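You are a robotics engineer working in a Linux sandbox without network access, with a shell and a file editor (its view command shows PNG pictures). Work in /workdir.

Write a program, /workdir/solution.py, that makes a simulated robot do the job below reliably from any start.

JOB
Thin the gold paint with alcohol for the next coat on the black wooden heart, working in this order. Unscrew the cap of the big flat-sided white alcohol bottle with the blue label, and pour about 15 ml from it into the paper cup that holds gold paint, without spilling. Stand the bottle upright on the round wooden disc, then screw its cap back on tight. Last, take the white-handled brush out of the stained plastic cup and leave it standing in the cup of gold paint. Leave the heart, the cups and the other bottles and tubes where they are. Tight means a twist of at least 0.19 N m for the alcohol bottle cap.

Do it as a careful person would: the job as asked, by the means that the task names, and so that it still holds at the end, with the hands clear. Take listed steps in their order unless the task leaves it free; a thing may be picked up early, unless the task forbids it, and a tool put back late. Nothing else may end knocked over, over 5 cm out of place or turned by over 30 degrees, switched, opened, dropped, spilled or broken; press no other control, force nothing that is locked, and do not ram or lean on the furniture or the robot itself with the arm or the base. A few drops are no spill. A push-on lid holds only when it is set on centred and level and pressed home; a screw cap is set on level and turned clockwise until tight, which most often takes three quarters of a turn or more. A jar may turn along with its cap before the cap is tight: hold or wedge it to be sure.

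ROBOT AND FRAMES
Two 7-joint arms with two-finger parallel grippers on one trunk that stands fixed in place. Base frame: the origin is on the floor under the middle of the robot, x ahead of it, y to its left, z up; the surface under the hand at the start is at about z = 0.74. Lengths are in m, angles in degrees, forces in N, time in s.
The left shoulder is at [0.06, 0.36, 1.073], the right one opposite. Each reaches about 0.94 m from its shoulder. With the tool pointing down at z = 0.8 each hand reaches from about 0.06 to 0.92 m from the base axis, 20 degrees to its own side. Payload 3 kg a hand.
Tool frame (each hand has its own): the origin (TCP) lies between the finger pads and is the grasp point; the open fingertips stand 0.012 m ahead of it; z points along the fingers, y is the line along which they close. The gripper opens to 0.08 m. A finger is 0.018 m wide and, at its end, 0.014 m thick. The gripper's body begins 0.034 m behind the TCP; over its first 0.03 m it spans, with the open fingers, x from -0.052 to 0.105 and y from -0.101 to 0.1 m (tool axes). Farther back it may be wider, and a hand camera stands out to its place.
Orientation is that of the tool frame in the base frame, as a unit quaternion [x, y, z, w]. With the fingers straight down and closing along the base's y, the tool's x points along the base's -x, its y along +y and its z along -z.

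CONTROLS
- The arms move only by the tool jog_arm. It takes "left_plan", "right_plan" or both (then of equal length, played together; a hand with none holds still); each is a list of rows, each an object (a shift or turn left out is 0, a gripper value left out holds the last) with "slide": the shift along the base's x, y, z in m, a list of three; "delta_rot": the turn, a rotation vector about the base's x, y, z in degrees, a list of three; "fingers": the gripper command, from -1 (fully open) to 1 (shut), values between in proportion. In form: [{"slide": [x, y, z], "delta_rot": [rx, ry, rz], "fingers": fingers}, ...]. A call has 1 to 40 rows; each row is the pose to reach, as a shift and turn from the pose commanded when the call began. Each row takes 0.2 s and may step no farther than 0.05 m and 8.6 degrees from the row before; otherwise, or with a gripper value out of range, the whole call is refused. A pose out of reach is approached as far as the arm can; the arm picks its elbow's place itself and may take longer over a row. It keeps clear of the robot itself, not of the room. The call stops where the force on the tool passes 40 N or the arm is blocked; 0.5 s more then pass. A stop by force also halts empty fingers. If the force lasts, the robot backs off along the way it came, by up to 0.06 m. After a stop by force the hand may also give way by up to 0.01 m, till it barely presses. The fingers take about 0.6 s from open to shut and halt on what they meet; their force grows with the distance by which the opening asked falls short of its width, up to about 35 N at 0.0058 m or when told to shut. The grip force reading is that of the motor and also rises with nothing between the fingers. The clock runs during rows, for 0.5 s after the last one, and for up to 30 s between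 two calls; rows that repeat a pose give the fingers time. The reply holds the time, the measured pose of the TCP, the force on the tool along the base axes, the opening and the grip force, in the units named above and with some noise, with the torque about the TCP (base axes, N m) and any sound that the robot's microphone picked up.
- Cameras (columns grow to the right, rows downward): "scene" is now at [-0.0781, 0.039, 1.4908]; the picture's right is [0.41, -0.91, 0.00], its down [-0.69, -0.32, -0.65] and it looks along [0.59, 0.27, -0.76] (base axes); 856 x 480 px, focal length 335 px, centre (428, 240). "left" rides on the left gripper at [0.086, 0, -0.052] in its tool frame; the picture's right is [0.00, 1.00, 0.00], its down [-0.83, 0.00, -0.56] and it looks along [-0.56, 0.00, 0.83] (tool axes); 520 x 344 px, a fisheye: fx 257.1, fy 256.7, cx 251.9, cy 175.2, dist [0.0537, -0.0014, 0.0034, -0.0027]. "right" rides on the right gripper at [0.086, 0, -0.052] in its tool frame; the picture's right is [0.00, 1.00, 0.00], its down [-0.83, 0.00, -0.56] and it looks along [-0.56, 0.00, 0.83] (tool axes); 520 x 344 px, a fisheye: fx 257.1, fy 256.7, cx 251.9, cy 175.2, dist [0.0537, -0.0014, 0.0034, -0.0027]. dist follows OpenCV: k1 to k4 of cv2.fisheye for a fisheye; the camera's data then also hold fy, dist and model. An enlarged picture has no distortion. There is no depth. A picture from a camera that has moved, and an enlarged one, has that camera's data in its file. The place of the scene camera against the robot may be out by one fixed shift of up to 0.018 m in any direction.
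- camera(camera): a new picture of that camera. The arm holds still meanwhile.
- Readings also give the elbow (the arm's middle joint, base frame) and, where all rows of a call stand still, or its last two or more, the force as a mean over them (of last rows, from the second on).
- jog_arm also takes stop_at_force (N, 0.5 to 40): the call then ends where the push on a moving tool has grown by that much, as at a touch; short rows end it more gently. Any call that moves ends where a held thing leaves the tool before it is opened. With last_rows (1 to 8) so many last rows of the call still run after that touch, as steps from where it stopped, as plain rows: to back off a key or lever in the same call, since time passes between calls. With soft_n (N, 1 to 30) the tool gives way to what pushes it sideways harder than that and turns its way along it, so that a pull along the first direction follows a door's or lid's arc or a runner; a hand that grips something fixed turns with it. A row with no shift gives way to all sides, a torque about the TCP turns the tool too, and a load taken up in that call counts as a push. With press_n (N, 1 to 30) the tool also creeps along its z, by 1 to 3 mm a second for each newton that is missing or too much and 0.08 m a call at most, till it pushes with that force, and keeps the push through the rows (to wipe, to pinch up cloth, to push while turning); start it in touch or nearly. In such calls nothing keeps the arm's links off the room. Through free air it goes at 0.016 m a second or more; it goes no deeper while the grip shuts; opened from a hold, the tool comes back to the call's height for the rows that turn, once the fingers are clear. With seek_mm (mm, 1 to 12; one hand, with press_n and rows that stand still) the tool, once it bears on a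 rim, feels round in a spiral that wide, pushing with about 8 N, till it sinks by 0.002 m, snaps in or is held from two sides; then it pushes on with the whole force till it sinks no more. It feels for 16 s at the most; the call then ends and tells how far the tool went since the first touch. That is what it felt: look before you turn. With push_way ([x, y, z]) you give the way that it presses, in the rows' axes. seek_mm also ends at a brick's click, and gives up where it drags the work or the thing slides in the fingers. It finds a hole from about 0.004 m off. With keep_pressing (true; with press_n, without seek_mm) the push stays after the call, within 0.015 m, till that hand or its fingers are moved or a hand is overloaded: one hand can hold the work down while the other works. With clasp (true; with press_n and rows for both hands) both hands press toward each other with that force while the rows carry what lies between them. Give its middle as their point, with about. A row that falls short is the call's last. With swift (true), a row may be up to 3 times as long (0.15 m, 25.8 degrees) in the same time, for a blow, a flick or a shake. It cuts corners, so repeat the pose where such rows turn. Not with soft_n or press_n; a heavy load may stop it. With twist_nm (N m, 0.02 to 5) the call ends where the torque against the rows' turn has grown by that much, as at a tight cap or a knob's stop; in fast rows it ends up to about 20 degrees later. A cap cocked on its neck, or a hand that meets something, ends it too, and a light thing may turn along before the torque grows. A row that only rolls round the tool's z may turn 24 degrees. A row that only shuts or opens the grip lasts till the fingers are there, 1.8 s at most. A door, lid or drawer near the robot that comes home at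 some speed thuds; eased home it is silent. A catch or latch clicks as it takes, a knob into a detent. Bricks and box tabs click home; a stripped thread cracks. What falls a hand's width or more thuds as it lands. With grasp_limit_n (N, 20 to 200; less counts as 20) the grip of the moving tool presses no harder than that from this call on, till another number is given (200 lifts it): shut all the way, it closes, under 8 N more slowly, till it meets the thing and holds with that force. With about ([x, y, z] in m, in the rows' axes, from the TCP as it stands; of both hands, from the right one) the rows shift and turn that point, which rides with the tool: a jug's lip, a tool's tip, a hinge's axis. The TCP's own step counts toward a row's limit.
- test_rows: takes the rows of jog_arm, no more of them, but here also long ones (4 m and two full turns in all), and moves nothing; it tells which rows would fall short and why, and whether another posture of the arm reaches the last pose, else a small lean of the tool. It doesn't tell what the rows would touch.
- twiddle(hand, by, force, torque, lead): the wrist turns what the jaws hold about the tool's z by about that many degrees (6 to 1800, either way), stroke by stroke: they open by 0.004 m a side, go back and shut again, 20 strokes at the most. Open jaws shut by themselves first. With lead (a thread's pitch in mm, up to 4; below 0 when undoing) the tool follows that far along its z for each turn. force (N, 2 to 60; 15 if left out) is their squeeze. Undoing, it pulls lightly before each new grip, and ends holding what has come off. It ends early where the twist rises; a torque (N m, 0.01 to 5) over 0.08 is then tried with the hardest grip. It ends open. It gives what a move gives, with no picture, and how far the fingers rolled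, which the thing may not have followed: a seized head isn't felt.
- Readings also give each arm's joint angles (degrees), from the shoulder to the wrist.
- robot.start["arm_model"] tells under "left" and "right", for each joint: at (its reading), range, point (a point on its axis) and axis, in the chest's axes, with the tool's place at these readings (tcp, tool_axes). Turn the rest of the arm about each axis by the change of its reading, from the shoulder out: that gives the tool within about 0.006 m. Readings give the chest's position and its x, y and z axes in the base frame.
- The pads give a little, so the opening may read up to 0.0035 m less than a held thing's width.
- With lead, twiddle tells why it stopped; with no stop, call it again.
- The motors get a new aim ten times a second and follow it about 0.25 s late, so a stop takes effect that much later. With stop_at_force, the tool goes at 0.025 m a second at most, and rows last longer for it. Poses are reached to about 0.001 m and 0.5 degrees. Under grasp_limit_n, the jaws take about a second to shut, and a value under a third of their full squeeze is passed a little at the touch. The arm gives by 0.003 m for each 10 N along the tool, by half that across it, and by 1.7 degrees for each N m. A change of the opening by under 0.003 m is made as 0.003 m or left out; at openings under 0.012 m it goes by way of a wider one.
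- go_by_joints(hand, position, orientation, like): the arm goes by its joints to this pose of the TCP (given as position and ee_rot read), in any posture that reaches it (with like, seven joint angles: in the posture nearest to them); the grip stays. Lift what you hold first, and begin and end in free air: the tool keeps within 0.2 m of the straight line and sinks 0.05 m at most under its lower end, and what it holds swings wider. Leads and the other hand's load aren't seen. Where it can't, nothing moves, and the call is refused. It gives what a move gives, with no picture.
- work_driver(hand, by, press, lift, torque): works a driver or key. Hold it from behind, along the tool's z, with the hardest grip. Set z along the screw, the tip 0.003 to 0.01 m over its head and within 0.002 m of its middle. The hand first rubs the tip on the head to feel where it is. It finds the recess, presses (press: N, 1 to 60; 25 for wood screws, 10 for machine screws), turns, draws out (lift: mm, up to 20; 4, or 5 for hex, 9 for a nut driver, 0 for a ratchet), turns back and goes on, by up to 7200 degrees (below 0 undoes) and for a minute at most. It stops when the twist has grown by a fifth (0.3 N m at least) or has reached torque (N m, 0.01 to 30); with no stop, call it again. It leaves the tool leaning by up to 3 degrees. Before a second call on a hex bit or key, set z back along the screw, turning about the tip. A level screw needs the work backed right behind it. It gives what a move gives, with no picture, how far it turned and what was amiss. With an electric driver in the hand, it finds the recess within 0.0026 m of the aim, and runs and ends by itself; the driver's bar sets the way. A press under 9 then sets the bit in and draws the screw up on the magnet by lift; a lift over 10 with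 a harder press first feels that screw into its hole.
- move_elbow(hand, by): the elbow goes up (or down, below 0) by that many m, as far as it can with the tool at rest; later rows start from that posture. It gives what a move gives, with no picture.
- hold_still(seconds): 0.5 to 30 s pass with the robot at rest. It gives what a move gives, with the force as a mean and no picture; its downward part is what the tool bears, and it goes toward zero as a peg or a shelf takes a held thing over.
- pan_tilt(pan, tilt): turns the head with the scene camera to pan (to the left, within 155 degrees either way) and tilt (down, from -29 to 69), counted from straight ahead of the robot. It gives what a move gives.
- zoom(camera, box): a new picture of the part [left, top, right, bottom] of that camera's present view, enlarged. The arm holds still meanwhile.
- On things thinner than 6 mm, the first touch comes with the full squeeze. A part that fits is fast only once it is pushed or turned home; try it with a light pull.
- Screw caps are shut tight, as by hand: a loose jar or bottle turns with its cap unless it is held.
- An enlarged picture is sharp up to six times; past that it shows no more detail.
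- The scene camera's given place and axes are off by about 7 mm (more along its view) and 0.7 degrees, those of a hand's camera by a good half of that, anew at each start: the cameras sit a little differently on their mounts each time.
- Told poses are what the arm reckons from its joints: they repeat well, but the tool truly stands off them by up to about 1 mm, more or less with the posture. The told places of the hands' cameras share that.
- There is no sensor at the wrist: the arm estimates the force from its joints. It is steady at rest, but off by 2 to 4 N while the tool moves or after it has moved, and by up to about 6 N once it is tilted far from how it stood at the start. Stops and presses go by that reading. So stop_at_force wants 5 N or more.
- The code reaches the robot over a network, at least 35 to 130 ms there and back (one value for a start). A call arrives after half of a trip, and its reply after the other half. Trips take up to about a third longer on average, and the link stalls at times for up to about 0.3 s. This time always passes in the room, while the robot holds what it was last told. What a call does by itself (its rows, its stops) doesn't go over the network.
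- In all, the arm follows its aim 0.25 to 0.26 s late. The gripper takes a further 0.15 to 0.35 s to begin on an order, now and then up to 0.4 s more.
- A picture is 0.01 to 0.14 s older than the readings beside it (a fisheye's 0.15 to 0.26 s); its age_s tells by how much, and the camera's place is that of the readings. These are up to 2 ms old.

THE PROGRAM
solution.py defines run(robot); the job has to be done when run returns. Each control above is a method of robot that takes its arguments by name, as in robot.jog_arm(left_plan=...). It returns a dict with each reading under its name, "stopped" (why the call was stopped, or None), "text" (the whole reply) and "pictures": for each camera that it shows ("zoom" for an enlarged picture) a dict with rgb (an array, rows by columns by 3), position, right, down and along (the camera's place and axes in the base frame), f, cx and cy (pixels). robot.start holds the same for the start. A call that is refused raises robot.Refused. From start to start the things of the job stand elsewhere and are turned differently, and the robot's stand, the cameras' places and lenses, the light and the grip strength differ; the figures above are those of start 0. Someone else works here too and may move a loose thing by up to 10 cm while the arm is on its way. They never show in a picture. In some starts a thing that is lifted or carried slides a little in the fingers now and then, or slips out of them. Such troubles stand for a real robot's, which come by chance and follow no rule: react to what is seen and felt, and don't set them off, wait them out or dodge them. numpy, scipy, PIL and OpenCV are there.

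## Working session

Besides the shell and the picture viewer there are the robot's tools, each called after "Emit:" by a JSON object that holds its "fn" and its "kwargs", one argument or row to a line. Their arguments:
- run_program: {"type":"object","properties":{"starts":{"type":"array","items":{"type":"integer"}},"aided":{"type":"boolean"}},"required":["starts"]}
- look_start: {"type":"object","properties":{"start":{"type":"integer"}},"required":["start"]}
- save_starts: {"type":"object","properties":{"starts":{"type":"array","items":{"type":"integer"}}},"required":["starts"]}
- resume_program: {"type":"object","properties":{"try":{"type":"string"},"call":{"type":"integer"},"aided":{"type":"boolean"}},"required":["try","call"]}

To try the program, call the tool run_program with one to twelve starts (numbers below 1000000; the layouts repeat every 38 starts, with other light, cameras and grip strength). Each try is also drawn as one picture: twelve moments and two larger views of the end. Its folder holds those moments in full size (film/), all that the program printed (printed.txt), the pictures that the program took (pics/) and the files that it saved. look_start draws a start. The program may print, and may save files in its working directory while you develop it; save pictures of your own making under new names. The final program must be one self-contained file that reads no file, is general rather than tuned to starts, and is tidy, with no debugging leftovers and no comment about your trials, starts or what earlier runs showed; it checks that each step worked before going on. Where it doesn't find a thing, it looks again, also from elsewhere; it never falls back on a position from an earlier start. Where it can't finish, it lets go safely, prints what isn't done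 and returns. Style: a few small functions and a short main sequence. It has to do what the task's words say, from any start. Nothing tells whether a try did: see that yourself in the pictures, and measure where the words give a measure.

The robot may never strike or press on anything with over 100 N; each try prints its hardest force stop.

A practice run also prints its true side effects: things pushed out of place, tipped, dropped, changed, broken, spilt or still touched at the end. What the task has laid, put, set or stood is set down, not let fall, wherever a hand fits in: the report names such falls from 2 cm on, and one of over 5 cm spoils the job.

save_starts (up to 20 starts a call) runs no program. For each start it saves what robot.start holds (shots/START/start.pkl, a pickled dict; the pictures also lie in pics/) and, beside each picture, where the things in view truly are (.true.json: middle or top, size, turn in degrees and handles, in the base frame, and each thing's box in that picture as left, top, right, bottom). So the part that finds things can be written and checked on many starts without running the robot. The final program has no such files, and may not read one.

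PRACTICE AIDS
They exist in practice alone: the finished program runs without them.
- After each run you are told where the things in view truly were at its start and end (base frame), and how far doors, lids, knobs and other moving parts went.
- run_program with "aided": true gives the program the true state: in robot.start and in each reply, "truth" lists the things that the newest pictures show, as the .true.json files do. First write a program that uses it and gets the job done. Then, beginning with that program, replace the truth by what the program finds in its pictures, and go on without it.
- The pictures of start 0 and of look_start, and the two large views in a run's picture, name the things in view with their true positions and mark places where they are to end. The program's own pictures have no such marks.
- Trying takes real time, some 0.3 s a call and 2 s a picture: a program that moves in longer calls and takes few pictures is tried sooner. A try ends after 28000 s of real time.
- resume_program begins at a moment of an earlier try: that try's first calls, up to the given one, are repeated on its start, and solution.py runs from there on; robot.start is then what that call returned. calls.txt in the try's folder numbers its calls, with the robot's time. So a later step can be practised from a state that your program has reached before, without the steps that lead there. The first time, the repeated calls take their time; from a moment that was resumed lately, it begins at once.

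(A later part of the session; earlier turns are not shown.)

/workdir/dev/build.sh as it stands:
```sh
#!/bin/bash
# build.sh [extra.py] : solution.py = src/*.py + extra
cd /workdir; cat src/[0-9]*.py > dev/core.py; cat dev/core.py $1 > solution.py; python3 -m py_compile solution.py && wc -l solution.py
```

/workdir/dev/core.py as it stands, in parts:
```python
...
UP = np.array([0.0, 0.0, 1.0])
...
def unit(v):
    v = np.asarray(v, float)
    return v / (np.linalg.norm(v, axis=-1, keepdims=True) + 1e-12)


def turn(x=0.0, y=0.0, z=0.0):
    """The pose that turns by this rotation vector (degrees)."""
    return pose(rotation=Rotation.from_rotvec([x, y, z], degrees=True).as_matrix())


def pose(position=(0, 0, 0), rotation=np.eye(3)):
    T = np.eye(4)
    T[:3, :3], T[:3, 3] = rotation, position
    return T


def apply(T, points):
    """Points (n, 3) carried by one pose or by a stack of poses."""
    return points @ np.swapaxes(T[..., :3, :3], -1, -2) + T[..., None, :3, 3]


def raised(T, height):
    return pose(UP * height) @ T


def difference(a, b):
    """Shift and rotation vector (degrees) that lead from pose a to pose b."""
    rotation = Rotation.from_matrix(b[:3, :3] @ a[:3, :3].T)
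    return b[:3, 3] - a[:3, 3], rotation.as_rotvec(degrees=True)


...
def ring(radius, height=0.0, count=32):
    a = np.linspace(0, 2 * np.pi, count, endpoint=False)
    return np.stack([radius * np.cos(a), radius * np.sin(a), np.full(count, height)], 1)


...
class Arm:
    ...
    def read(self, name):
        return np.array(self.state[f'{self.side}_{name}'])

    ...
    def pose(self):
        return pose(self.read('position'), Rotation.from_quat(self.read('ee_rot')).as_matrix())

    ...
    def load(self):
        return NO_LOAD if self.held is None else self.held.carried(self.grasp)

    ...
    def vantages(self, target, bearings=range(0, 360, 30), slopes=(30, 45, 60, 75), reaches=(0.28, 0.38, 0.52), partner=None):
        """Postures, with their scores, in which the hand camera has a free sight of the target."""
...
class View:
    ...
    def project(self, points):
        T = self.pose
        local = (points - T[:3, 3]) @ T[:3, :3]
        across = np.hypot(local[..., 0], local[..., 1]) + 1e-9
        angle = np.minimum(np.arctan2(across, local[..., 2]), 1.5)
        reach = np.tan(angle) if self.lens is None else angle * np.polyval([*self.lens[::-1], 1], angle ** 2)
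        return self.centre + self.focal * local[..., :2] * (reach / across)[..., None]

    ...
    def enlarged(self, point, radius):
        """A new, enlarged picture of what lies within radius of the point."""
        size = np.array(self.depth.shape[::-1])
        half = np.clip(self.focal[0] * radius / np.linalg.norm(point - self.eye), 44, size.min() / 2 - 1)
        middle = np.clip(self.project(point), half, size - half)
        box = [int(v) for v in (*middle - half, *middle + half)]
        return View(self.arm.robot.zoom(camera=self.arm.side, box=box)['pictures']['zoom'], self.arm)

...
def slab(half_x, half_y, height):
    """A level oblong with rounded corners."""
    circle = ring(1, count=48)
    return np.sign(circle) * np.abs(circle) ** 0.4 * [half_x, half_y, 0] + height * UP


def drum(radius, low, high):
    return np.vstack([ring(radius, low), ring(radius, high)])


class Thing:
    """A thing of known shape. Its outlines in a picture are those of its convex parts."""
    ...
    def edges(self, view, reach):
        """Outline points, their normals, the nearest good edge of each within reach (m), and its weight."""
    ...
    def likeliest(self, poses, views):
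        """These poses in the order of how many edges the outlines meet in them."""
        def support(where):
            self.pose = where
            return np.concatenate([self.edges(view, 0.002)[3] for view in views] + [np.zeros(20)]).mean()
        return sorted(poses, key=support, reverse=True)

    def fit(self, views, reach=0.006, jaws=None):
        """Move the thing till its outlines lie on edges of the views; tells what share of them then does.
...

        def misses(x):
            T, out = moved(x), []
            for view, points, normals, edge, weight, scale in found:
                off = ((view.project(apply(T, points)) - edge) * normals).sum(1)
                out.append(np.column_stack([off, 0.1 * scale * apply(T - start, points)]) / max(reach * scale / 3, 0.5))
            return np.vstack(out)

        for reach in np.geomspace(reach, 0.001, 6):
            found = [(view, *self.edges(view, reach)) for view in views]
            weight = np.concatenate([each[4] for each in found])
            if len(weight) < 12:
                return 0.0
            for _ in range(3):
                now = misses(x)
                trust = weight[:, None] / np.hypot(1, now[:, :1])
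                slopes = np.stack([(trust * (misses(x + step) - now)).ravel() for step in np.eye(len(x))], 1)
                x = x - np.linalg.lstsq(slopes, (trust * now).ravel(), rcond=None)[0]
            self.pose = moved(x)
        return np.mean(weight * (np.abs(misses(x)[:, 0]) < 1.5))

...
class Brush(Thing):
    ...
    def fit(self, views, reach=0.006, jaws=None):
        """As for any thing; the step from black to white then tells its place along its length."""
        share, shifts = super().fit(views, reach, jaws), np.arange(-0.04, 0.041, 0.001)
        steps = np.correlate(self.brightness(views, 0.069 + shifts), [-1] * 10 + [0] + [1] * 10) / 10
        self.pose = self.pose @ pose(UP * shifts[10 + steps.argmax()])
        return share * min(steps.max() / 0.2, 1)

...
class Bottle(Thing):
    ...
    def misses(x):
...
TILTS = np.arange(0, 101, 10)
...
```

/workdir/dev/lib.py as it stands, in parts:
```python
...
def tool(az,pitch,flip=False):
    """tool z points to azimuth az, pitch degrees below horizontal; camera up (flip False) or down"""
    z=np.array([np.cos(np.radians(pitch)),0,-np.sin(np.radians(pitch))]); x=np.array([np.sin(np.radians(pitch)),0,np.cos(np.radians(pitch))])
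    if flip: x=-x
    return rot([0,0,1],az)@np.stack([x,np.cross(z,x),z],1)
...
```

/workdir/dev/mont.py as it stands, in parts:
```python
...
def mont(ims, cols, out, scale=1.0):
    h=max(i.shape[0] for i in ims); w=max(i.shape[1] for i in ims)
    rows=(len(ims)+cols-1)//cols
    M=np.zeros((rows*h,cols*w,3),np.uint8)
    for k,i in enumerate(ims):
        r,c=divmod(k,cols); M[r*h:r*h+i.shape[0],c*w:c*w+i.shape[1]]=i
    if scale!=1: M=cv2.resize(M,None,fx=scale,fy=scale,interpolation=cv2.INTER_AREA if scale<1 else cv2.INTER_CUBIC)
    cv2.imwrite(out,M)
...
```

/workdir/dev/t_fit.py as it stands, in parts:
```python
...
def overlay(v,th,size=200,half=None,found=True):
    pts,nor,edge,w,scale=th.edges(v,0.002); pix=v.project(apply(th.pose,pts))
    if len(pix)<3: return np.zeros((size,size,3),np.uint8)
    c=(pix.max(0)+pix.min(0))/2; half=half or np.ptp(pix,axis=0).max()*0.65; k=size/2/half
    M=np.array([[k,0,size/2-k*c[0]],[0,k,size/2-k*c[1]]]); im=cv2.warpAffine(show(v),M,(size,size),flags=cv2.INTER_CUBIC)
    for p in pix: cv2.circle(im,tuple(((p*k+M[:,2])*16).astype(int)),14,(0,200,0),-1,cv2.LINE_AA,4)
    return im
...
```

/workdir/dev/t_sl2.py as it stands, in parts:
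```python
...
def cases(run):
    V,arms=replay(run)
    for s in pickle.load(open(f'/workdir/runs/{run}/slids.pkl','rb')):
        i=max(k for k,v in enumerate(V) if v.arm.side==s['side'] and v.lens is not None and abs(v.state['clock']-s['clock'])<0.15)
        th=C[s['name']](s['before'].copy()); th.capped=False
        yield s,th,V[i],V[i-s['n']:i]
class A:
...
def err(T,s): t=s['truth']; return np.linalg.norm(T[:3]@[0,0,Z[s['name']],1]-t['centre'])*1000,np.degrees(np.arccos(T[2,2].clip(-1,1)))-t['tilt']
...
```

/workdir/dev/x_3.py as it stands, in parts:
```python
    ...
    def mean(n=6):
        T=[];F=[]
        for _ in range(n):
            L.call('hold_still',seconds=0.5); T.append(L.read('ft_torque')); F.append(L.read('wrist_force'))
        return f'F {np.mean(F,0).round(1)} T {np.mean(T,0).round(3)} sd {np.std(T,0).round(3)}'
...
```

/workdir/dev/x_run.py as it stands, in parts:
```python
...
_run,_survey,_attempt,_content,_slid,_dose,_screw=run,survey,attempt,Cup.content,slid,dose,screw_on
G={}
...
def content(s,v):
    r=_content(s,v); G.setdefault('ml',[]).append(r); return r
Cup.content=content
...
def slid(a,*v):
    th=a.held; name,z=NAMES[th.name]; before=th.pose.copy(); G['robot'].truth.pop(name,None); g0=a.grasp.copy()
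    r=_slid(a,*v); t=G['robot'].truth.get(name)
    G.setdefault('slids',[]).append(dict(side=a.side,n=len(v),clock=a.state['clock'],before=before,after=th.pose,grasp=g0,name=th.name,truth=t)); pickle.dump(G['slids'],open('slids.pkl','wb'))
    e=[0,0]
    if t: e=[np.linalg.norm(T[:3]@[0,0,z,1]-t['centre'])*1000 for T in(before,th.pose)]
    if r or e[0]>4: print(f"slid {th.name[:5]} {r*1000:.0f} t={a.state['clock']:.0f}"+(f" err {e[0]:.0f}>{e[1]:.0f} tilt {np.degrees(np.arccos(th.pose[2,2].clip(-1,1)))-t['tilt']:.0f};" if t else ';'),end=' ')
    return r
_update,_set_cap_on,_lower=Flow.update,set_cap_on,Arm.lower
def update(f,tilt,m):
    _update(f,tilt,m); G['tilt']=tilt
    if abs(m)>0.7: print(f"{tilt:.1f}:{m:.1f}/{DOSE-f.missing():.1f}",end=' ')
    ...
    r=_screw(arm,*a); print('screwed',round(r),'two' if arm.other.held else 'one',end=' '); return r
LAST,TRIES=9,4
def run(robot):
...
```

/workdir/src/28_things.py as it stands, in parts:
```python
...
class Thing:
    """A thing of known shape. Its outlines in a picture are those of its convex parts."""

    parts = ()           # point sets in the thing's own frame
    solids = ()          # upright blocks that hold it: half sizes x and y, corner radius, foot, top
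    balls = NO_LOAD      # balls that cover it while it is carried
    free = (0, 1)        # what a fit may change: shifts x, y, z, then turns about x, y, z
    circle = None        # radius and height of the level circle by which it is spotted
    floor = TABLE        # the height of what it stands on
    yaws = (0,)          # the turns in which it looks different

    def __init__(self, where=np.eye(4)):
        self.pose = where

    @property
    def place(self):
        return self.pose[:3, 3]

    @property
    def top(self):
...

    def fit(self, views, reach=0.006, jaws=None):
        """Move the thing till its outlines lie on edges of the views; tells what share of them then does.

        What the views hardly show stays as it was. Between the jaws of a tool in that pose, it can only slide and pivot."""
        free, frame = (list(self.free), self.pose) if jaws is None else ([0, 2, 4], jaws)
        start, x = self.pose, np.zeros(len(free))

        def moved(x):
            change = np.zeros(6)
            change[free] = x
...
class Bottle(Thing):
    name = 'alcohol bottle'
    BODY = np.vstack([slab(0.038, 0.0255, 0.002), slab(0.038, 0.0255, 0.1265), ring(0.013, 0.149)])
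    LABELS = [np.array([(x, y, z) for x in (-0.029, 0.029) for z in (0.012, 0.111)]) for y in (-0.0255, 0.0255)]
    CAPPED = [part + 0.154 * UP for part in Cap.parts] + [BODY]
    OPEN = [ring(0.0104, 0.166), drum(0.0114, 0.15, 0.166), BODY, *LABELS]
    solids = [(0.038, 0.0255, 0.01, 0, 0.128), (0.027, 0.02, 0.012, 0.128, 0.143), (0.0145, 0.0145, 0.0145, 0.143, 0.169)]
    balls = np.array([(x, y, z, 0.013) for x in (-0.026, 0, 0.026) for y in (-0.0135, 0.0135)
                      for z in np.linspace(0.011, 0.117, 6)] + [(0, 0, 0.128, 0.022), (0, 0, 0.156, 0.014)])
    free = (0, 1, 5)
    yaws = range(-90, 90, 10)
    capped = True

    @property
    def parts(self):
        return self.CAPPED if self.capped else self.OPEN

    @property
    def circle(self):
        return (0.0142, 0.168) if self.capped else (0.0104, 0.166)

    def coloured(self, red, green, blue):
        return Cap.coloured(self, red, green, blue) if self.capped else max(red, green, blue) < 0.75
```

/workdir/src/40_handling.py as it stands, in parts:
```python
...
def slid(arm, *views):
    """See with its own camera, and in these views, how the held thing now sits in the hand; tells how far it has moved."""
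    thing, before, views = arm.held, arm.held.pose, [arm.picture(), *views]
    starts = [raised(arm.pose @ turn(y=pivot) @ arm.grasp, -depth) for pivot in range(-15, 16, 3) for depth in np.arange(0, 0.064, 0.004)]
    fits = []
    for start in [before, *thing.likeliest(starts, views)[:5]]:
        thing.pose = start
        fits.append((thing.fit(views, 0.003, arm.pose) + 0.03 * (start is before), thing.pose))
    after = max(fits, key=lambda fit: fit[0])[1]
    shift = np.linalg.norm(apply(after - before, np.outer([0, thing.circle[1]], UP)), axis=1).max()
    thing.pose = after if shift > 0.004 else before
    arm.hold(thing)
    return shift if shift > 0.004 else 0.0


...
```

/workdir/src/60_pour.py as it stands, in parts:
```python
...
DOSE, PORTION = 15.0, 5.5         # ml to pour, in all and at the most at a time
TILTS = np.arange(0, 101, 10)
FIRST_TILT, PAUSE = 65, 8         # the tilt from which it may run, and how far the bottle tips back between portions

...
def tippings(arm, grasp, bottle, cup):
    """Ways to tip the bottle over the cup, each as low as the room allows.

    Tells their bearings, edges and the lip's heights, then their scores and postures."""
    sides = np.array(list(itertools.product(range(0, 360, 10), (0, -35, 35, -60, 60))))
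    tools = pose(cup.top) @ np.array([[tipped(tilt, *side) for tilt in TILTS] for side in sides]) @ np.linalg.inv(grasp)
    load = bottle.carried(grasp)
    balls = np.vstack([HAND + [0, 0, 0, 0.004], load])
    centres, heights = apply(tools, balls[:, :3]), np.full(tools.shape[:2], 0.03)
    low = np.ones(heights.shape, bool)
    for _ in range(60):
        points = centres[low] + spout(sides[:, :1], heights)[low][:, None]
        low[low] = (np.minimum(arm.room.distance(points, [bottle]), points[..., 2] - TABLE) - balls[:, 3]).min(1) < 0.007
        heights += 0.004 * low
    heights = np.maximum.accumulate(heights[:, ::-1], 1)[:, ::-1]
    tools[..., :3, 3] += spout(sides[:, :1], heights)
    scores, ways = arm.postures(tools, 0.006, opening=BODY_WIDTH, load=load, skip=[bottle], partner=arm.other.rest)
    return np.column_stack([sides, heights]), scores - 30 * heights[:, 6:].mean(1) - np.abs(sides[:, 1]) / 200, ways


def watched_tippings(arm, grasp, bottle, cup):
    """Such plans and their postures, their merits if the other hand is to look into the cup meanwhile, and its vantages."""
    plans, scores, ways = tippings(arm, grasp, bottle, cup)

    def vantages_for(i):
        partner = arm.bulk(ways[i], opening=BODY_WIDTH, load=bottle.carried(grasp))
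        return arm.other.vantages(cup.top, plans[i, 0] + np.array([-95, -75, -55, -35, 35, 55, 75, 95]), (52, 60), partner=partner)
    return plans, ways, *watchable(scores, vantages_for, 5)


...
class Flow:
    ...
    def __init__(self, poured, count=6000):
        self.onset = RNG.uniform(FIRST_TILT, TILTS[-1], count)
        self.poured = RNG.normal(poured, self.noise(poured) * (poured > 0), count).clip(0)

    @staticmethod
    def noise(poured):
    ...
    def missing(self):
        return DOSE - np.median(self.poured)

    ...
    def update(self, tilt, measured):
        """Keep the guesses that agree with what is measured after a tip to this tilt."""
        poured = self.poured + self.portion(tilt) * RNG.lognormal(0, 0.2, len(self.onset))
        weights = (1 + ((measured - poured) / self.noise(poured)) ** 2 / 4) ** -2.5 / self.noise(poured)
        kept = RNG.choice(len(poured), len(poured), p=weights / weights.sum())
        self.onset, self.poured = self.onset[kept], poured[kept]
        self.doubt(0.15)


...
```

View /tmp/m.png

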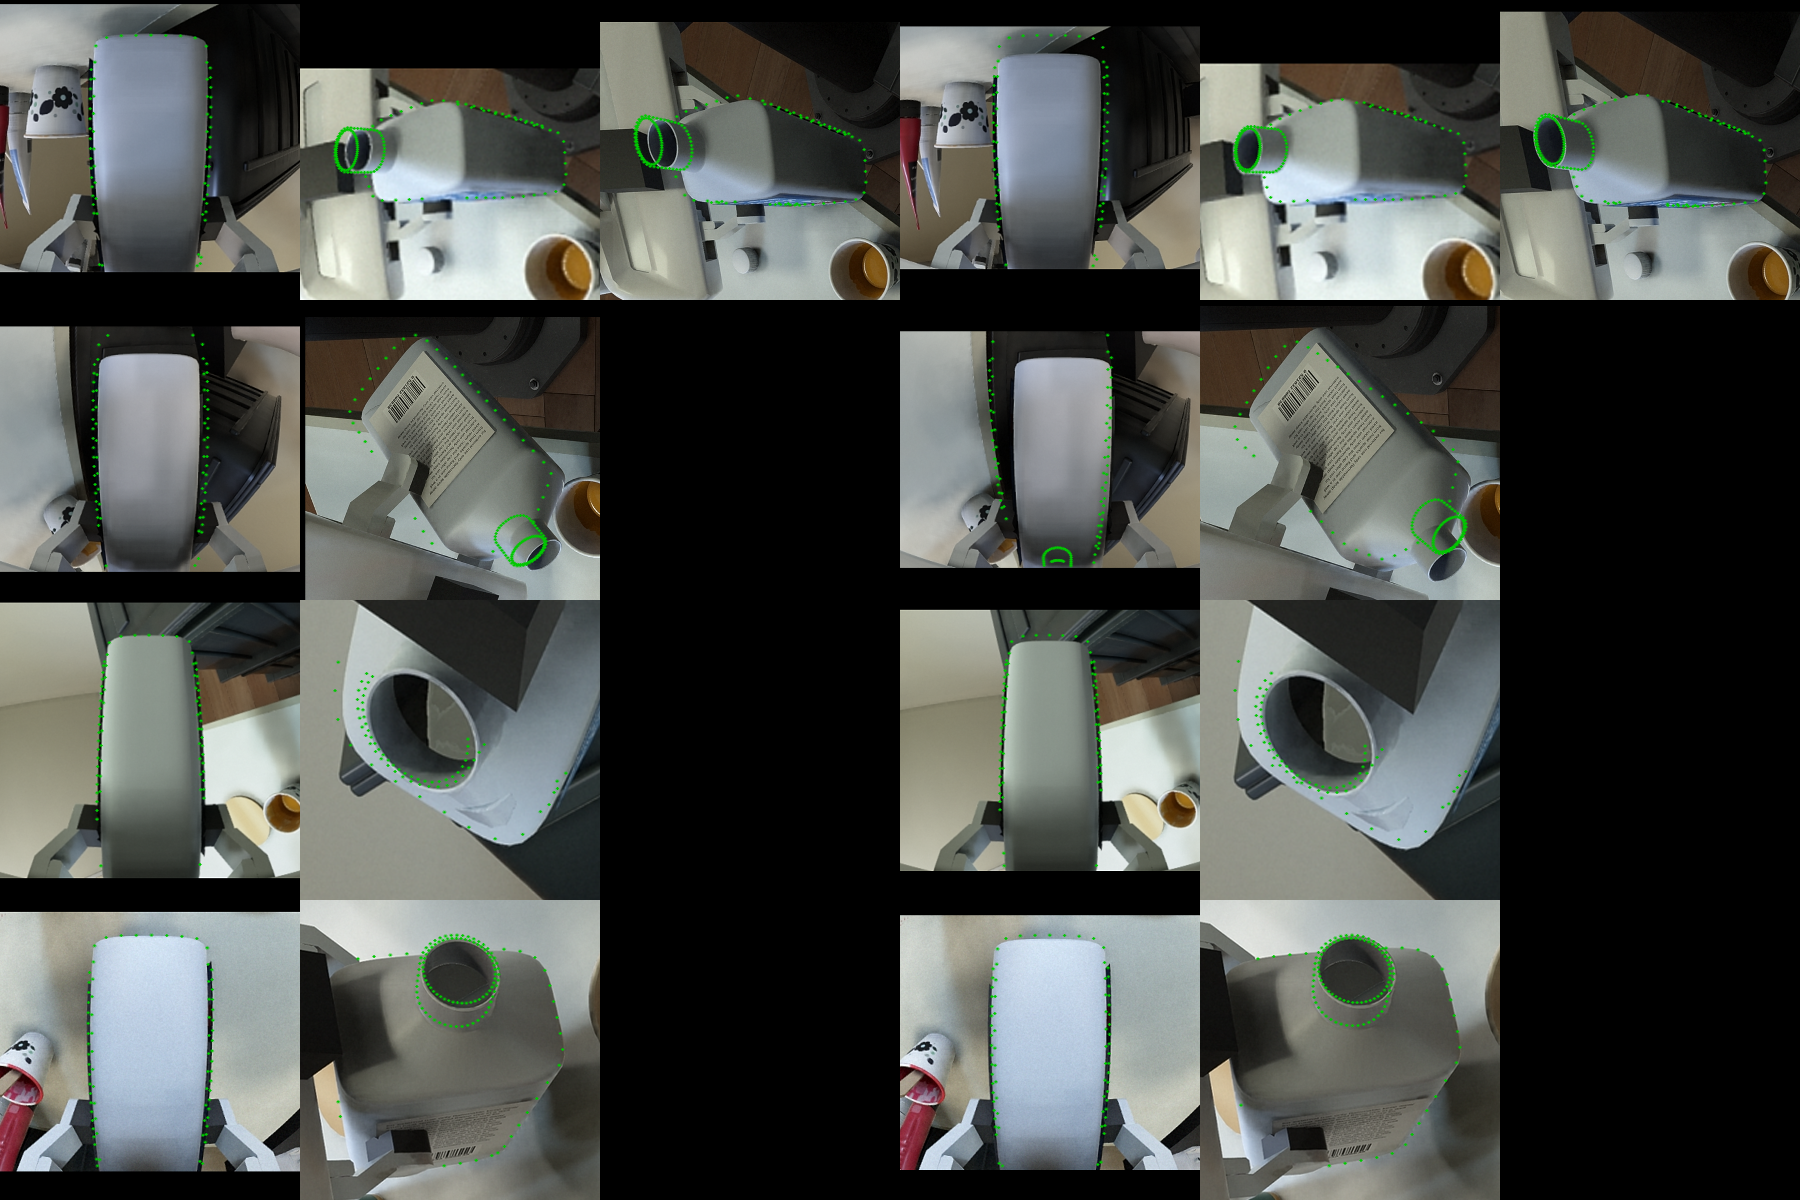

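```bash
cd /workdir; ls runs/*/slids.pkl; cat > dev/t_sl7.py <<'E'
from t_sl2 import *
import time
RUNS=['026_start43','026_start46','026_start47','026_start51','026_start55','026_start61','032_start41','032_start47','032_start61','032_start64','032_start74','032_start75','033_start103','033_start112','033_start77','033_start88']
def all_cases():
    for run in RUNS:
        try: C=[c for c in cases(run) if c[0]['name'][0]=='a' and c[0]['truth']]
        except Exception as e: print(run,e); continue
        two=[c for c in C if c[0]['n']==2]; one=[c for c in C if c[0]['n']==1]
        for c in two[:3]+one[:1]+one[-1:]: yield (run,*c)
def truepose(s,T):
    """pose nearest to T that has the true centre and tilt, within the jaws' freedom"""
    return T
if __name__=='__main__':
    out=[]
    for run,s,th,own,vs in all_cases():
        for v in (own,*vs):
            v.arm=copy.copy(v.arm); v.arm.other=None; v.arm.room=None; v.arm.robot=None; v.arm.state=None; v.state=None; v.__dict__.pop('soft',None)
        out.append((run,s,own,vs))
    pickle.dump(out,open('/tmp/slide_cases.pkl','wb')); print(len(out))
E
/tmp/py t_sl7.py; ls -la /tmp/slide_cases.pkl
```

```text
runs/026_start43/slids.pkl
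runs/026_start46/slids.pkl
runs/026_start47/slids.pkl
runs/026_start51/slids.pkl
runs/026_start55/slids.pkl
runs/026_start61/slids.pkl
runs/032_start41/slids.pkl
runs/032_start47/slids.pkl
runs/032_start61/slids.pkl
runs/032_start64/slids.pkl
runs/032_start74/slids.pkl
runs/032_start75/slids.pkl
runs/033_start103/slids.pkl
runs/033_start112/slids.pkl
runs/033_start77/slids.pkl
runs/033_start88/slids.pkl
76
-rw-r--r-- 1 agent agent 296858319 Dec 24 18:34 /tmp/slide_cases.pkl
```

```bash
cd /workdir; cat > dev/t_sl8.py <<'E'
from t_sl2 import *
import time
CASES=pickle.load(open('/tmp/slide_cases.pkl','rb'))
def slid0(th,own,vs):
    # like slid, but always takes the best fit
    a=A(th,own); before=th.pose; views=[own,*vs]
    starts=[raised(a.pose@turn(y=p)@a.grasp,-d) for p in range(-15,16,3) for d in np.arange(0,0.064,0.004)]
    fits=[]
    for start in [before,*th.likeliest(starts,views)[:5]]:
        th.pose=start; fits.append((th.fit(views,0.003,a.pose)+0.03*(start is before),th.pose))
    return max(fits,key=lambda f:f[0])
def run(name,quick=False):
    E=[]; t=time.time()
    for r,s,own,vs in CASES:
        th=Bottle(s['before'].copy()); th.capped=False
        if quick:
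            th.pose=min((s['before'],s['after']),key=lambda T:err(T,s)[0]); sh=th.fit([own,*vs],0.003,own.tool); T=th.pose
        else: sh,T=slid0(th,own,vs)
        d=(T[:3]@[0,0,0.083,1]-s['truth']['centre'])@T[:3,:3]*1000
        E.append((*err(T,s),sh,*d))
    E=np.array(E); print(name,'pos med %.1f p90 %.1f max %.1f'%(np.median(E[:,0]),np.percentile(E[:,0],90),E[:,0].max()),'tilt p90 %.1f max %.1f'%(np.percentile(abs(E[:,1]),90),abs(E[:,1]).max()),'share %.2f'%E[:,2].mean(),'bias',np.median(E[:,3:],0).round(1),'bad',[(CASES[i][0][-3:],round(CASES[i][1]['clock']),round(E[i,0])) for i in np.flatnonzero(E[:,0]>3.5)],round(time.time()-t),'s',flush=True)
    return E
def shape(hx=0.038,hy=0.0255,ly=0.0255,labels=True):
    Bottle.BODY=np.vstack([slab(hx,hy,0.002),slab(hx,hy,0.1265),ring(0.013,0.149)])
    Bottle.LABELS=[np.array([(x,y,z) for x in(-0.029,0.029) for z in(0.012,0.111)]) for y in(-ly,ly)]
    Bottle.OPEN=[ring(0.0104,0.166),drum(0.0114,0.15,0.166),Bottle.BODY,*(Bottle.LABELS if labels else [])]
_outline=Thing.outline
def by_length(spacing):
    def outline(self,view,count=48):
        points,normals,covers=[],[],[]
        for part in self.parts:
            pixels,local=view.project(apply(self.pose,part)),apply(np.linalg.inv(view.pose)@self.pose,part)
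            hull=cv2.convexHull(np.float32(local[:,:2]/np.maximum(local[:,2:],0.01)),returnPoints=False)[:,0]; hull=np.append(hull,hull[0])
            run=np.append(0,np.cumsum(np.linalg.norm(np.diff(pixels[hull],axis=0),axis=1)))
            count=spacing(part)
            steps=np.linspace(0,run[-1],count,endpoint=False)
            on=np.stack([np.interp(steps,run,column) for column in part[hull].T],1)
            pixels=view.project(apply(self.pose,on))
            shown=[all(cv2.pointPolygonTest(cover,tuple(p),True)<-1 for cover in covers) for p in pixels]
            points.append(on[shown]); normals.append(unit(np.roll(pixels,1,0)-np.roll(pixels,-1,0))[shown,::-1]*[-1,1])
            if np.ptp(part[:,2])>0: covers.append(pixels.astype(np.float32))
        return np.vstack(points),np.vstack(normals)
    Thing.outline=outline
if __name__=='__main__':
    run('base',True)
    for ly in(0.026,0.0265): shape(ly=ly); run(f'ly{ly}',True)
    for hy in(0.026,): shape(hy=hy,ly=hy); run(f'hy{hy}',True)
    shape(labels=False); run('nolabel',True)
    shape(); by_length(lambda p:int(np.clip(np.ptp(p,axis=0).max()/0.001,30,120))); run('len',True)
E
OMP_NUM_THREADS=1 /tmp/py t_sl8.py
```

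```text
base pos med 1.3 p90 3.1 max 52.4 tilt p90 0.9 max 2.7 share 0.57 bias [ 0.2  0.2 -0.3] bad [('t43', 292, 52), ('t55', 329, 4), ('t74', 489, 4), ('103', 623, 6), ('103', 632, 8), ('112', 780, 4)] 4 s
ly0.026 pos med 1.3 p90 3.1 max 52.3 tilt p90 0.9 max 3.1 share 0.56 bias [ 0.3  0.2 -0.1] bad [('t43', 292, 52), ('t55', 329, 4), ('t74', 489, 5), ('103', 623, 6), ('103', 632, 8), ('112', 780, 4), ('t77', 773, 4)] 3 s
ly0.0265 pos med 1.4 p90 3.0 max 52.6 tilt p90 1.0 max 3.1 share 0.53 bias [ 0.5  0.2 -0.1] bad [('t43', 292, 53), ('t55', 329, 5), ('103', 623, 7), ('103', 632, 8), ('112', 780, 4), ('t77', 773, 4)] 3 s
hy0.026 pos med 1.4 p90 3.2 max 52.7 tilt p90 1.0 max 3.0 share 0.56 bias [ 0.4  0.2 -0.2] bad [('t43', 292, 53), ('t55', 329, 4), ('t41', 518, 4), ('103', 623, 7), ('103', 632, 8), ('112', 780, 4), ('t77', 773, 4)] 3 s
nolabel pos med 1.2 p90 2.8 max 52.4 tilt p90 0.9 max 3.1 share 0.60 bias [ 0.2  0.2 -0. ] bad [('t43', 292, 52), ('t55', 329, 5), ('103', 623, 6), ('103', 632, 8), ('112', 780, 4), ('t77', 773, 4)] 2 s
len pos med 1.2 p90 2.8 max 51.8 tilt p90 0.8 max 2.9 share 0.57 bias [ 0.2  0.2 -0.1] bad [('t43', 292, 52), ('t74', 489, 4), ('103', 623, 6), ('103', 632, 9), ('112', 780, 4)] 4 s
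```

```bash
cd /workdir; cat > dev/t_sl9.py <<'E'
from t_sl8 import *
ims=[]
for r,s,own,vs in CASES:
    if r.endswith('103') and round(s['clock']) in(598,599,623):
        th=Bottle(s['before'].copy()); th.capped=False; views=[own,*vs]; a=A(th,own); before=th.pose
        starts=[raised(a.pose@turn(y=p)@a.grasp,-d) for p in range(-15,16,3) for d in np.arange(0,0.064,0.004)]
        for st in [before,*th.likeliest(starts,views)[:5]]:
            th.pose=st; sh=th.fit(views,0.003,a.pose); print(round(s['clock']),np.round(err(st,s),1),'->',np.round(err(th.pose,s),1),round(sh,2),[(len(e[3]),e[3].mean().round(2)) for e in (th.edges(v,0.001) for v in views)])
        T=before.copy(); T=own.tool@turn(y=0)@np.linalg.inv(own.tool)@T
        best=min((own.tool@turn(y=p)@np.linalg.inv(own.tool)@before for p in np.arange(-8,8,0.25)),key=lambda T:abs(err(T,s)[1])+0.1*err(T,s)[0])
        best[:3,3]+=s['truth']['centre']-best[:3]@[0,0,0.083,1]; th.pose=best; print('truth',s['truth'],np.round(difference(before,best)[1],1)); ims+=[overlay(v,th,480) for v in views]
mont(ims,3,'/tmp/m.png')
E
OMP_NUM_THREADS=1 /tmp/py t_sl9.py | sed 's/np.float..//g'
```

```text
598 [ 2.5 -2.9] -> [ 2.6 -2.7] 0.4 [(68, (0.95)), (151, (0.86)), (160, (0.71))]
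598 [3.6 0. ] -> [ 4.1 -0.2] 0.47 [(71, (0.89)), (148, (0.99)), (161, (0.95))]
598 [ 6.2 -2.9] -> [ 5.4 -2.2] 0.52 [(71, (0.88)), (148, (0.97)), (161, (0.94))]
598 [1.7 3. ] -> [2.4 1.3] 0.43 [(70, (0.84)), (144, (0.98)), (161, (0.92))]
598 [ 8.8 -0. ] -> [ 7.9 -1.7] 0.42 [(73, (0.9)), (151, (0.95)), (161, (0.88))]
598 [ 4.9 -0. ] -> [ 5.6 -0.8] 0.4 [(72, (0.89)), (152, (0.92)), (161, (0.8))]
truth {'name': 'alcohol bottle', 'centre': [0.408, 0.222, 0.832], 'size': [0.076, 0.051, 0.166], 'yaw': 80.0, 'tilt': 3, 'foot_top_z': [0.747, 0.917]} [-3.   0.5  0. ]
623 [ 7.6 -0.8] -> [ 6.4 -0.4] 0.52 [(73, (0.8)), (149, (0.98)), (159, (0.94))]
623 [ 7.6 -0.8] -> [ 6.4 -0.4] 0.52 [(73, (0.8)), (149, (0.98)), (159, (0.94))]
623 [10.  2.] -> [8.7 0.9] 0.36 [(71, (0.81)), (152, (0.97)), (160, (0.89))]
623 [6.4 2. ] -> [ 6.3 -0.5] 0.52 [(74, (0.79)), (151, (0.99)), (160, (0.96))]
623 [12.6  5. ] -> [11.3  4.4] 0.29 [(73, (0.88)), (151, (0.93)), (161, (0.81))]
623 [8.8 5. ] -> [7.6 3. ] 0.37 [(75, (0.82)), (152, (0.95)), (162, (0.8))]
truth {'name': 'alcohol bottle', 'centre': [0.407, 0.224, 0.84], 'size': [0.076, 0.051, 0.166], 'yaw': 80.0, 'tilt': 1, 'foot_top_z': [0.756, 0.924]} [ 1.  -0.2  0. ]
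```

View /tmp/m.png

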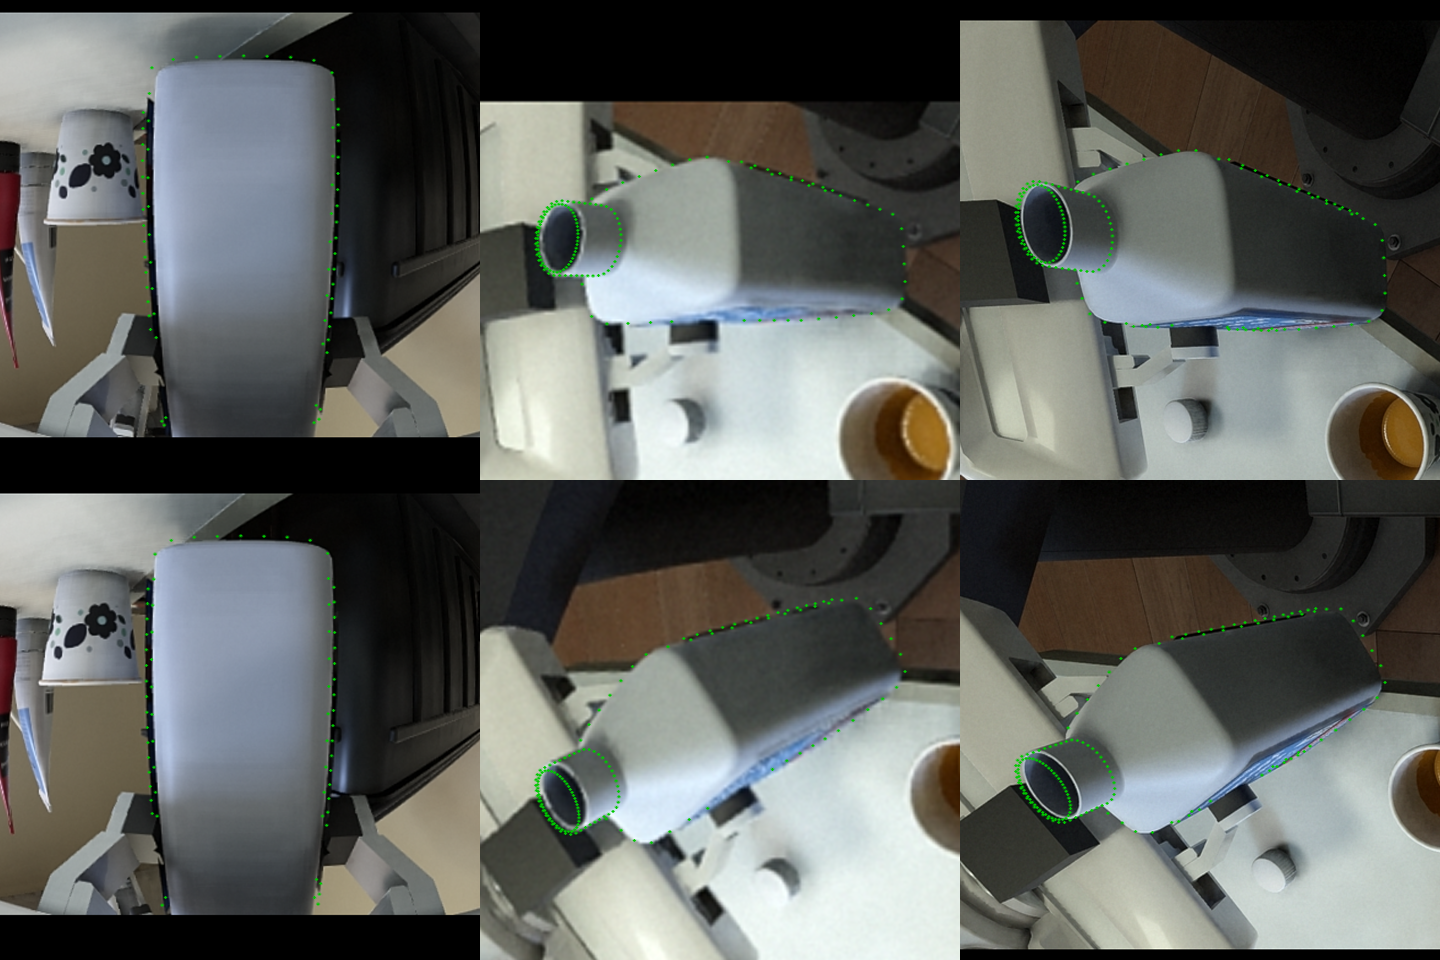

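```bash
cd /workdir; cat > dev/t_sl10.py <<'E'
from t_sl8 import *
import inspect,textwrap,core
SRC=textwrap.dedent(inspect.getsource(Thing.fit))
def variant(first,last,stiff=0.1):
    s=SRC.replace('np.geomspace(reach, 0.001, 6)',f'np.geomspace({first}, {last}, 6)').replace('0.1 * scale',f'{stiff} * scale'); g=dict(vars(core)); exec(s,g); Thing.fit=g['fit']
if __name__=='__main__':
  if sys.argv[1]=='a':
    run('base')
    variant(0.004,0.002); run('4-2')
    variant(0.005,0.003); run('5-3')
    variant(0.004,0.002,0.03); run('4-2 soft')
  else:
    by_length(lambda p:int(np.clip(np.ptp(p,axis=0).max()/0.001,30,120)))
    run('len')
    variant(0.004,0.002); run('len 4-2')
    variant(0.005,0.003); run('len 5-3')
    variant(0.004,0.002,0.03); run('len 4-2 soft')
E
export OMP_NUM_THREADS=1; (/tmp/py t_sl10.py a > /tmp/a.txt 2>&1 &); /tmp/py t_sl10.py b; cat /tmp/a.txt
```

```text
len pos med 1.4 p90 3.3 max 8.6 tilt p90 1.3 max 5.8 share 0.62 bias [ 0.3  0.2 -0.2] bad [('t43', 292, 8), ('t46', 420, 4), ('t74', 489, 5), ('103', 623, 6), ('103', 632, 9), ('112', 780, 4)] 114 s
len 4-2 pos med 1.2 p90 2.8 max 8.6 tilt p90 0.9 max 5.0 share 0.81 bias [ 0.2  0.2 -0.1] bad [('t43', 292, 7), ('t74', 489, 4), ('103', 598, 5), ('103', 623, 6), ('103', 632, 9)] 117 s
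len 5-3 pos med 1.2 p90 2.8 max 7.5 tilt p90 1.1 max 2.5 share 0.91 bias [0.2 0.2 0. ] bad [('t74', 489, 5), ('103', 598, 5), ('103', 623, 6), ('103', 632, 7), ('112', 634, 4)] 118 s
len 4-2 soft pos med 1.4 p90 2.8 max 11.2 tilt p90 1.0 max 5.5 share 0.82 bias [ 0.2  0.2 -0.1] bad [('t43', 292, 11), ('t74', 489, 5), ('103', 598, 5), ('103', 623, 6), ('103', 632, 9)] 121 s
base pos med 1.6 p90 3.5 max 8.5 tilt p90 1.5 max 5.2 share 0.62 bias [ 0.2  0.2 -0.4] bad [('t43', 292, 8), ('t46', 420, 4), ('t51', 310, 4), ('t74', 489, 5), ('103', 598, 5), ('103', 623, 6), ('103', 632, 8), ('112', 780, 4)] 85 s
4-2 pos med 1.3 p90 3.4 max 8.3 tilt p90 1.1 max 4.6 share 0.80 bias [ 0.2  0.2 -0.2] bad [('t43', 292, 6), ('t51', 310, 4), ('t74', 489, 5), ('103', 598, 4), ('103', 623, 6), ('103', 632, 8), ('t77', 582, 4)] 84 s
5-3 pos med 1.3 p90 3.2 max 6.1 tilt p90 1.1 max 2.7 share 0.90 bias [ 0.2  0.2 -0.1] bad [('t74', 489, 4), ('103', 598, 5), ('103', 623, 6), ('103', 632, 6), ('112', 634, 4)] 85 s
4-2 soft pos med 1.4 p90 3.4 max 8.3 tilt p90 1.3 max 3.1 share 0.81 bias [ 0.3  0.2 -0.2] bad [('t51', 310, 4), ('t74', 489, 5), ('103', 598, 5), ('103', 623, 6), ('103', 632, 8), ('112', 634, 4), ('112', 780, 6)] 87 s
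```

```bash
cd /workdir; grep -n "fit(" src/*.py; python3 - <<'E'
import sys; sys.path.insert(0,'/tmp'); from sub import *
sub('28_things.py','''    yaws = (0,)          # the turns in which it looks different
''','''    yaws = (0,)          # the turns in which it looks different
    play = 0.001         # how far the cameras may differ about its outline while it is held
''')
sub('28_things.py',"    def fit(self, views, reach=0.006, jaws=None):\n        \"\"\"Move","    def fit(self, views, reach, jaws=None):\n        \"\"\"Move")
sub('28_things.py',"    def fit(self, views, reach=0.006, jaws=None):\n        \"\"\"As for","    def fit(self, views, reach, jaws=None):\n        \"\"\"As for")
sub('28_things.py',"np.geomspace(reach, 0.001, 6)","np.geomspace(reach, 0.001 if jaws is None else self.play, 6)")
sub('28_things.py',"    yaws = range(-90, 90, 10)\n","    yaws = range(-90, 90, 10)\n    play = 0.003\n")
sub('40_handling.py',"thing.fit(views, 0.003, arm.pose)","thing.fit(views, thing.play + 0.002, arm.pose)")
sub('60_pour.py',"FIRST_TILT, PAUSE = 65, 8 ","HIGHEST = 0.14                    # from higher above the rim the stream scatters too far\nFIRST_TILT, PAUSE = 65, 8 ")
sub('60_pour.py',"""    return np.column_stack([sides, heights]), scores - 30""","""    scores[heights[:, -2] > HIGHEST] = -np.inf
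    return np.column_stack([sides, heights]), scores - 30""")
sub('60_pour.py',"""        return arm.other.vantages(cup.top, plans[i, 0] + np.array([-95, -75, -55, -35, 35, 55, 75, 95]), (52, 60), partner=partner)
""","""        merits, postures = arm.other.vantages(cup.top, plans[i, 0] + sides, (52, 60), partner=partner)
        return merits - np.repeat(np.abs(sides) < 30, len(merits) // len(sides)), postures
""")
sub('60_pour.py',"""    plans, scores, ways = tippings(arm, grasp, bottle, cup)

""","""    plans, scores, ways = tippings(arm, grasp, bottle, cup)
    sides = np.arange(-96, 97, 16)

""")
sub('60_pour.py',"""* (poured > 0), count).clip(0)
""","""* (poured > 0), count).clip(0)
        self.measured = poured
""")
sub('60_pour.py',"return DOSE - np.median(self.poured)","return DOSE - max(np.median(self.poured), self.measured - 1)")
sub('60_pour.py',"self.onset, self.poured = self.onset[kept], poured[kept]","self.onset, self.poured, self.measured = self.onset[kept], poured[kept], measured")
E
dev/build.sh dev/x_run.py; cat > dev/t_sl11.py <<'E'
from t_sl2 import *
for run in sys.argv[1:]:
    g=None; out=[]
    for s,th,own,vs in cases(run):
        if s['name'][0]!='a' or not s['truth']: continue
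        if g is not None and not (np.allclose(s['grasp'],last,atol=1e-4)): g=None
        if g is not None: th.pose=own.tool@g
        e0=err(th.pose,s); r=slid(A(th,own),*vs); e1=err(th.pose,s); g=np.linalg.inv(own.tool)@th.pose; last=np.linalg.inv(own.tool)@s['after']
        out.append(f"{s['clock']:.0f}:{e1[0]:.0f}"+(f"[slid {r*1000:.0f} from {e0[0]:.0f}, tilt {e1[1]:.0f}]" if r else ''))
    print(run,' '.join(out),flush=True)
E
export OMP_NUM_THREADS=1; (/tmp/py t_sl11.py 033_start103 033_start88 032_start74 > /tmp/a.txt 2>&1 &); /tmp/py t_sl11.py 033_start112 033_start77 026_start43 026_start46; cat /tmp/a.txt; /tmp/py t_pf.py | tail -5
```

```text
src/28_things.py:93:    def fit(self, views, reach=0.006, jaws=None):
src/28_things.py:129:        return self.fit(views, 0.004)
src/28_things.py:205:    def fit(self, views, reach=0.006, jaws=None):
src/28_things.py:207:        share, shifts = super().fit(views, reach, jaws), np.arange(-0.04, 0.041, 0.001)
src/28_things.py:218:        share = super().fit(views, 0.003)
src/29_calibrate.py:17:    pads.fit([view], 0.002)
src/40_handling.py:107:        fits.append((thing.fit(views, 0.003, arm.pose) + 0.03 * (start is before), thing.pose))
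src/50_open.py:87:    bottle.fit(holder.other.look(bottle), 0.004)
1875 solution.py
033_start112 478:1 515:1[slid 28 from 22, tilt 0] 593:1 625:1 634:1 645:1 656:1 668:1 679:1 690:1 702:1 714:1 724:1 736:2 747:1 758:1 769:2 780:1 819:1
033_start77 550:1 573:1 582:1 593:1 605:1 616:1 628:1 639:1 650:2 662:2 673:1 684:2 695:1 707:2 718:2 729:2 740:1 751:1 762:1 773:1 815:1
026_start43 292:3[slid 52 from 53, tilt 2]
026_start46 392:1 420:1 436:0 447:1 457:0 468:0 479:1 490:1 504:0 515:1 526:1 537:1 547:2[slid 4 from 1, tilt -0] 561:2 574:2 587:1 633:1
033_start103 570:1 598:7[slid 9 from 3, tilt -1] 623:6 632:8[slid 6 from 7, tilt 1] 644:7[slid 5 from 8, tilt 2] 655:8 774:0 798:0 807:1 819:1 830:1[slid 6 from 2, tilt 1] 841:1 852:1 864:1 875:1 887:1 899:1 910:1 921:1 932:1 943:1 990:1
033_start88 656:0 692:3 702:0[slid 4 from 3, tilt 2] 713:1 724:1[slid 5 from 1, tilt 1] 736:1 748:1 759:1 770:1 781:1 793:1 804:1[slid 6 from 1, tilt 1] 816:1 827:2 838:1 849:1 860:1 904:1
032_start74 271:1 315:2 325:2[slid 11 from 2, tilt -4] 338:3 350:2[slid 11 from 3, tilt 0] 362:3 374:6[slid 5 from 2, tilt 1] 386:6 398:6 409:6 420:6 431:6 442:5 489:6
{} V 15.4 1.65 12.4 19.2 n 11.875 15.0 big 5.2 7.1
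{'k': 0.7} V 14.8 1.62 10.4 20.9 n 12.6 16.0 big 4.3 7.7
{'k': 1.6} V 15.2 1.41 12.7 19.0 n 11.425 15.0 big 5.4 9.5
{'noise': 2.5} V 15.1 2.04 10.5 19.5 n 11.725 16.0 big 5.0 8.3
{'bias': 1.1} V 13.7 1.23 11.5 17.7 n 11.725 15.0 big 4.3 6.3
```

```bash
cd /workdir; cat > dev/t_sl10.py <<'E'
from t_sl8 import *
import inspect,textwrap,core
SRC=textwrap.dedent(inspect.getsource(Thing.fit))
def variant(first,last,dil=0,near=0,stiff=0.1):
    s=SRC.replace('np.geomspace(reach, 0.001 if jaws is None else self.play, 6)',f'np.geomspace({first}, {last}, 6)').replace('0.1 * scale',f'{stiff} * scale')
    s=s.replace("            out.append(",f"            off = off - {dil} * (off * weight).sum() / (weight.sum() + 5)\n            out.append(")
    s=s.replace("weight = np.concatenate([each[4] for each in found])",f"weight = np.concatenate([each[4] * (0.25 / np.linalg.norm(self.place - each[0].eye)) ** {near} for each in found])")
    s=s.replace("return np.mean(weight * (np.abs(misses(x)[:, 0]) < 1.5))","return np.sum(weight * (np.abs(misses(x)[:, 0]) < 1.5)) / np.sum([len(each[4]) * (0.25 / np.linalg.norm(self.place - each[0].eye)) ** %s for each in found])"%near)
    g=dict(vars(core)); exec(s,g); Thing.fit=g['fit']
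if __name__=='__main__':
  if sys.argv[1]=='a':
    variant(0.005,0.003,1); run('5-3 dil')
    variant(0.004,0.002,1); run('4-2 dil')
    variant(0.004,0.002,1,1); run('4-2 dil near')
  else:
    variant(0.005,0.003,0,1); run('5-3 near')
    variant(0.005,0.003,1,1); run('5-3 dil near')
    variant(0.004,0.002,0,1); run('4-2 near')
E
export OMP_NUM_THREADS=1; (/tmp/py t_sl10.py a > /tmp/a.txt 2>&1 &); /tmp/py t_sl10.py b; sleep 5; cat /tmp/a.txt
```

```text
5-3 near pos med 1.3 p90 2.5 max 8.2 tilt p90 1.6 max 4.0 share 0.90 bias [ 0.6  0.2 -0.1] bad [('t74', 489, 6), ('103', 598, 4), ('103', 623, 6), ('103', 632, 8)] 88 s
5-3 dil near pos med 1.3 p90 3.6 max 8.3 tilt p90 1.2 max 7.9 share 0.92 bias [ 0.3  0.1 -0.1] bad [('t51', 310, 4), ('t61', 452, 6), ('t74', 442, 4), ('103', 598, 5), ('103', 623, 8), ('103', 632, 8), ('112', 634, 4), ('112', 780, 5)] 83 s
4-2 near pos med 1.4 p90 2.9 max 8.2 tilt p90 1.5 max 4.1 share 0.81 bias [ 0.4  0.2 -0.3] bad [('t43', 292, 6), ('t74', 489, 5), ('103', 598, 4), ('103', 623, 6), ('103', 632, 8)] 84 s
5-3 dil pos med 1.4 p90 3.4 max 7.7 tilt p90 0.8 max 3.1 share 0.92 bias [ 0.2  0.1 -0.2] bad [('t51', 310, 4), ('103', 598, 5), ('103', 623, 7), ('103', 632, 8), ('112', 634, 4), ('112', 780, 4), ('t88', 692, 4)] 88 s
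4-2 dil pos med 1.4 p90 3.3 max 9.5 tilt p90 1.1 max 6.0 share 0.82 bias [ 0.3  0.2 -0.2] bad [('t43', 292, 8), ('t55', 329, 5), ('t47', 396, 5), ('103', 598, 6), ('103', 623, 7), ('103', 632, 9), ('112', 634, 4)] 82 s
4-2 dil near pos med 1.2 p90 3.0 max 8.2 tilt p90 1.1 max 4.4 share 0.82 bias [ 0.3  0.2 -0.2] bad [('t43', 292, 7), ('t61', 293, 4), ('103', 598, 4), ('103', 623, 8), ('103', 632, 8)] 84 s
```

```bash
cd /workdir; python3 - <<'E'
s=open('/workdir/dev/x_run.py').read()
s=s.replace("    r=_content(s,v); G.setdefault","    G['view']=v; r=_content(s,v); G.setdefault")
s=s.replace("_update(f,tilt,m); G['tilt']=tilt","_update(f,tilt,m); G['tilt']=tilt; G['m']=m")
s=s.replace("LAST,TRIES=9,4","""_tip=tip
def tip(arm,cup,plan,*tilts,spin=20):
    if STREAM and spin==12 and 2<G.get('m',0)<10:
        _tip(arm,cup,plan,*tilts[:2],spin=spin); h=np.interp(tilts[0],TILTS,plan[2:]); v=G['view'].enlarged(cup.top+UP*h/2,h/2+0.04)
        G.setdefault('streams',[]).append(dict(clock=arm.state['clock'],plan=plan,cup=cup.pose,bottle=arm.held.pose,tilt=tilts[0],rgb=v.rgb,pose=v.pose,focal=v.focal,centre=v.centre)); pickle.dump(G['streams'],open('streams.pkl','wb'))
        return _tip(arm,cup,plan,tilts[-1],spin=spin)
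    _tip(arm,cup,plan,*tilts,spin=spin)
STREAM=True
LAST,TRIES=9,4""")
open('/workdir/dev/x_run.py','w').write(s)
E
dev/build.sh dev/x_run.py; python3 -c "import solution"
```

```text
1883 solution.py
```

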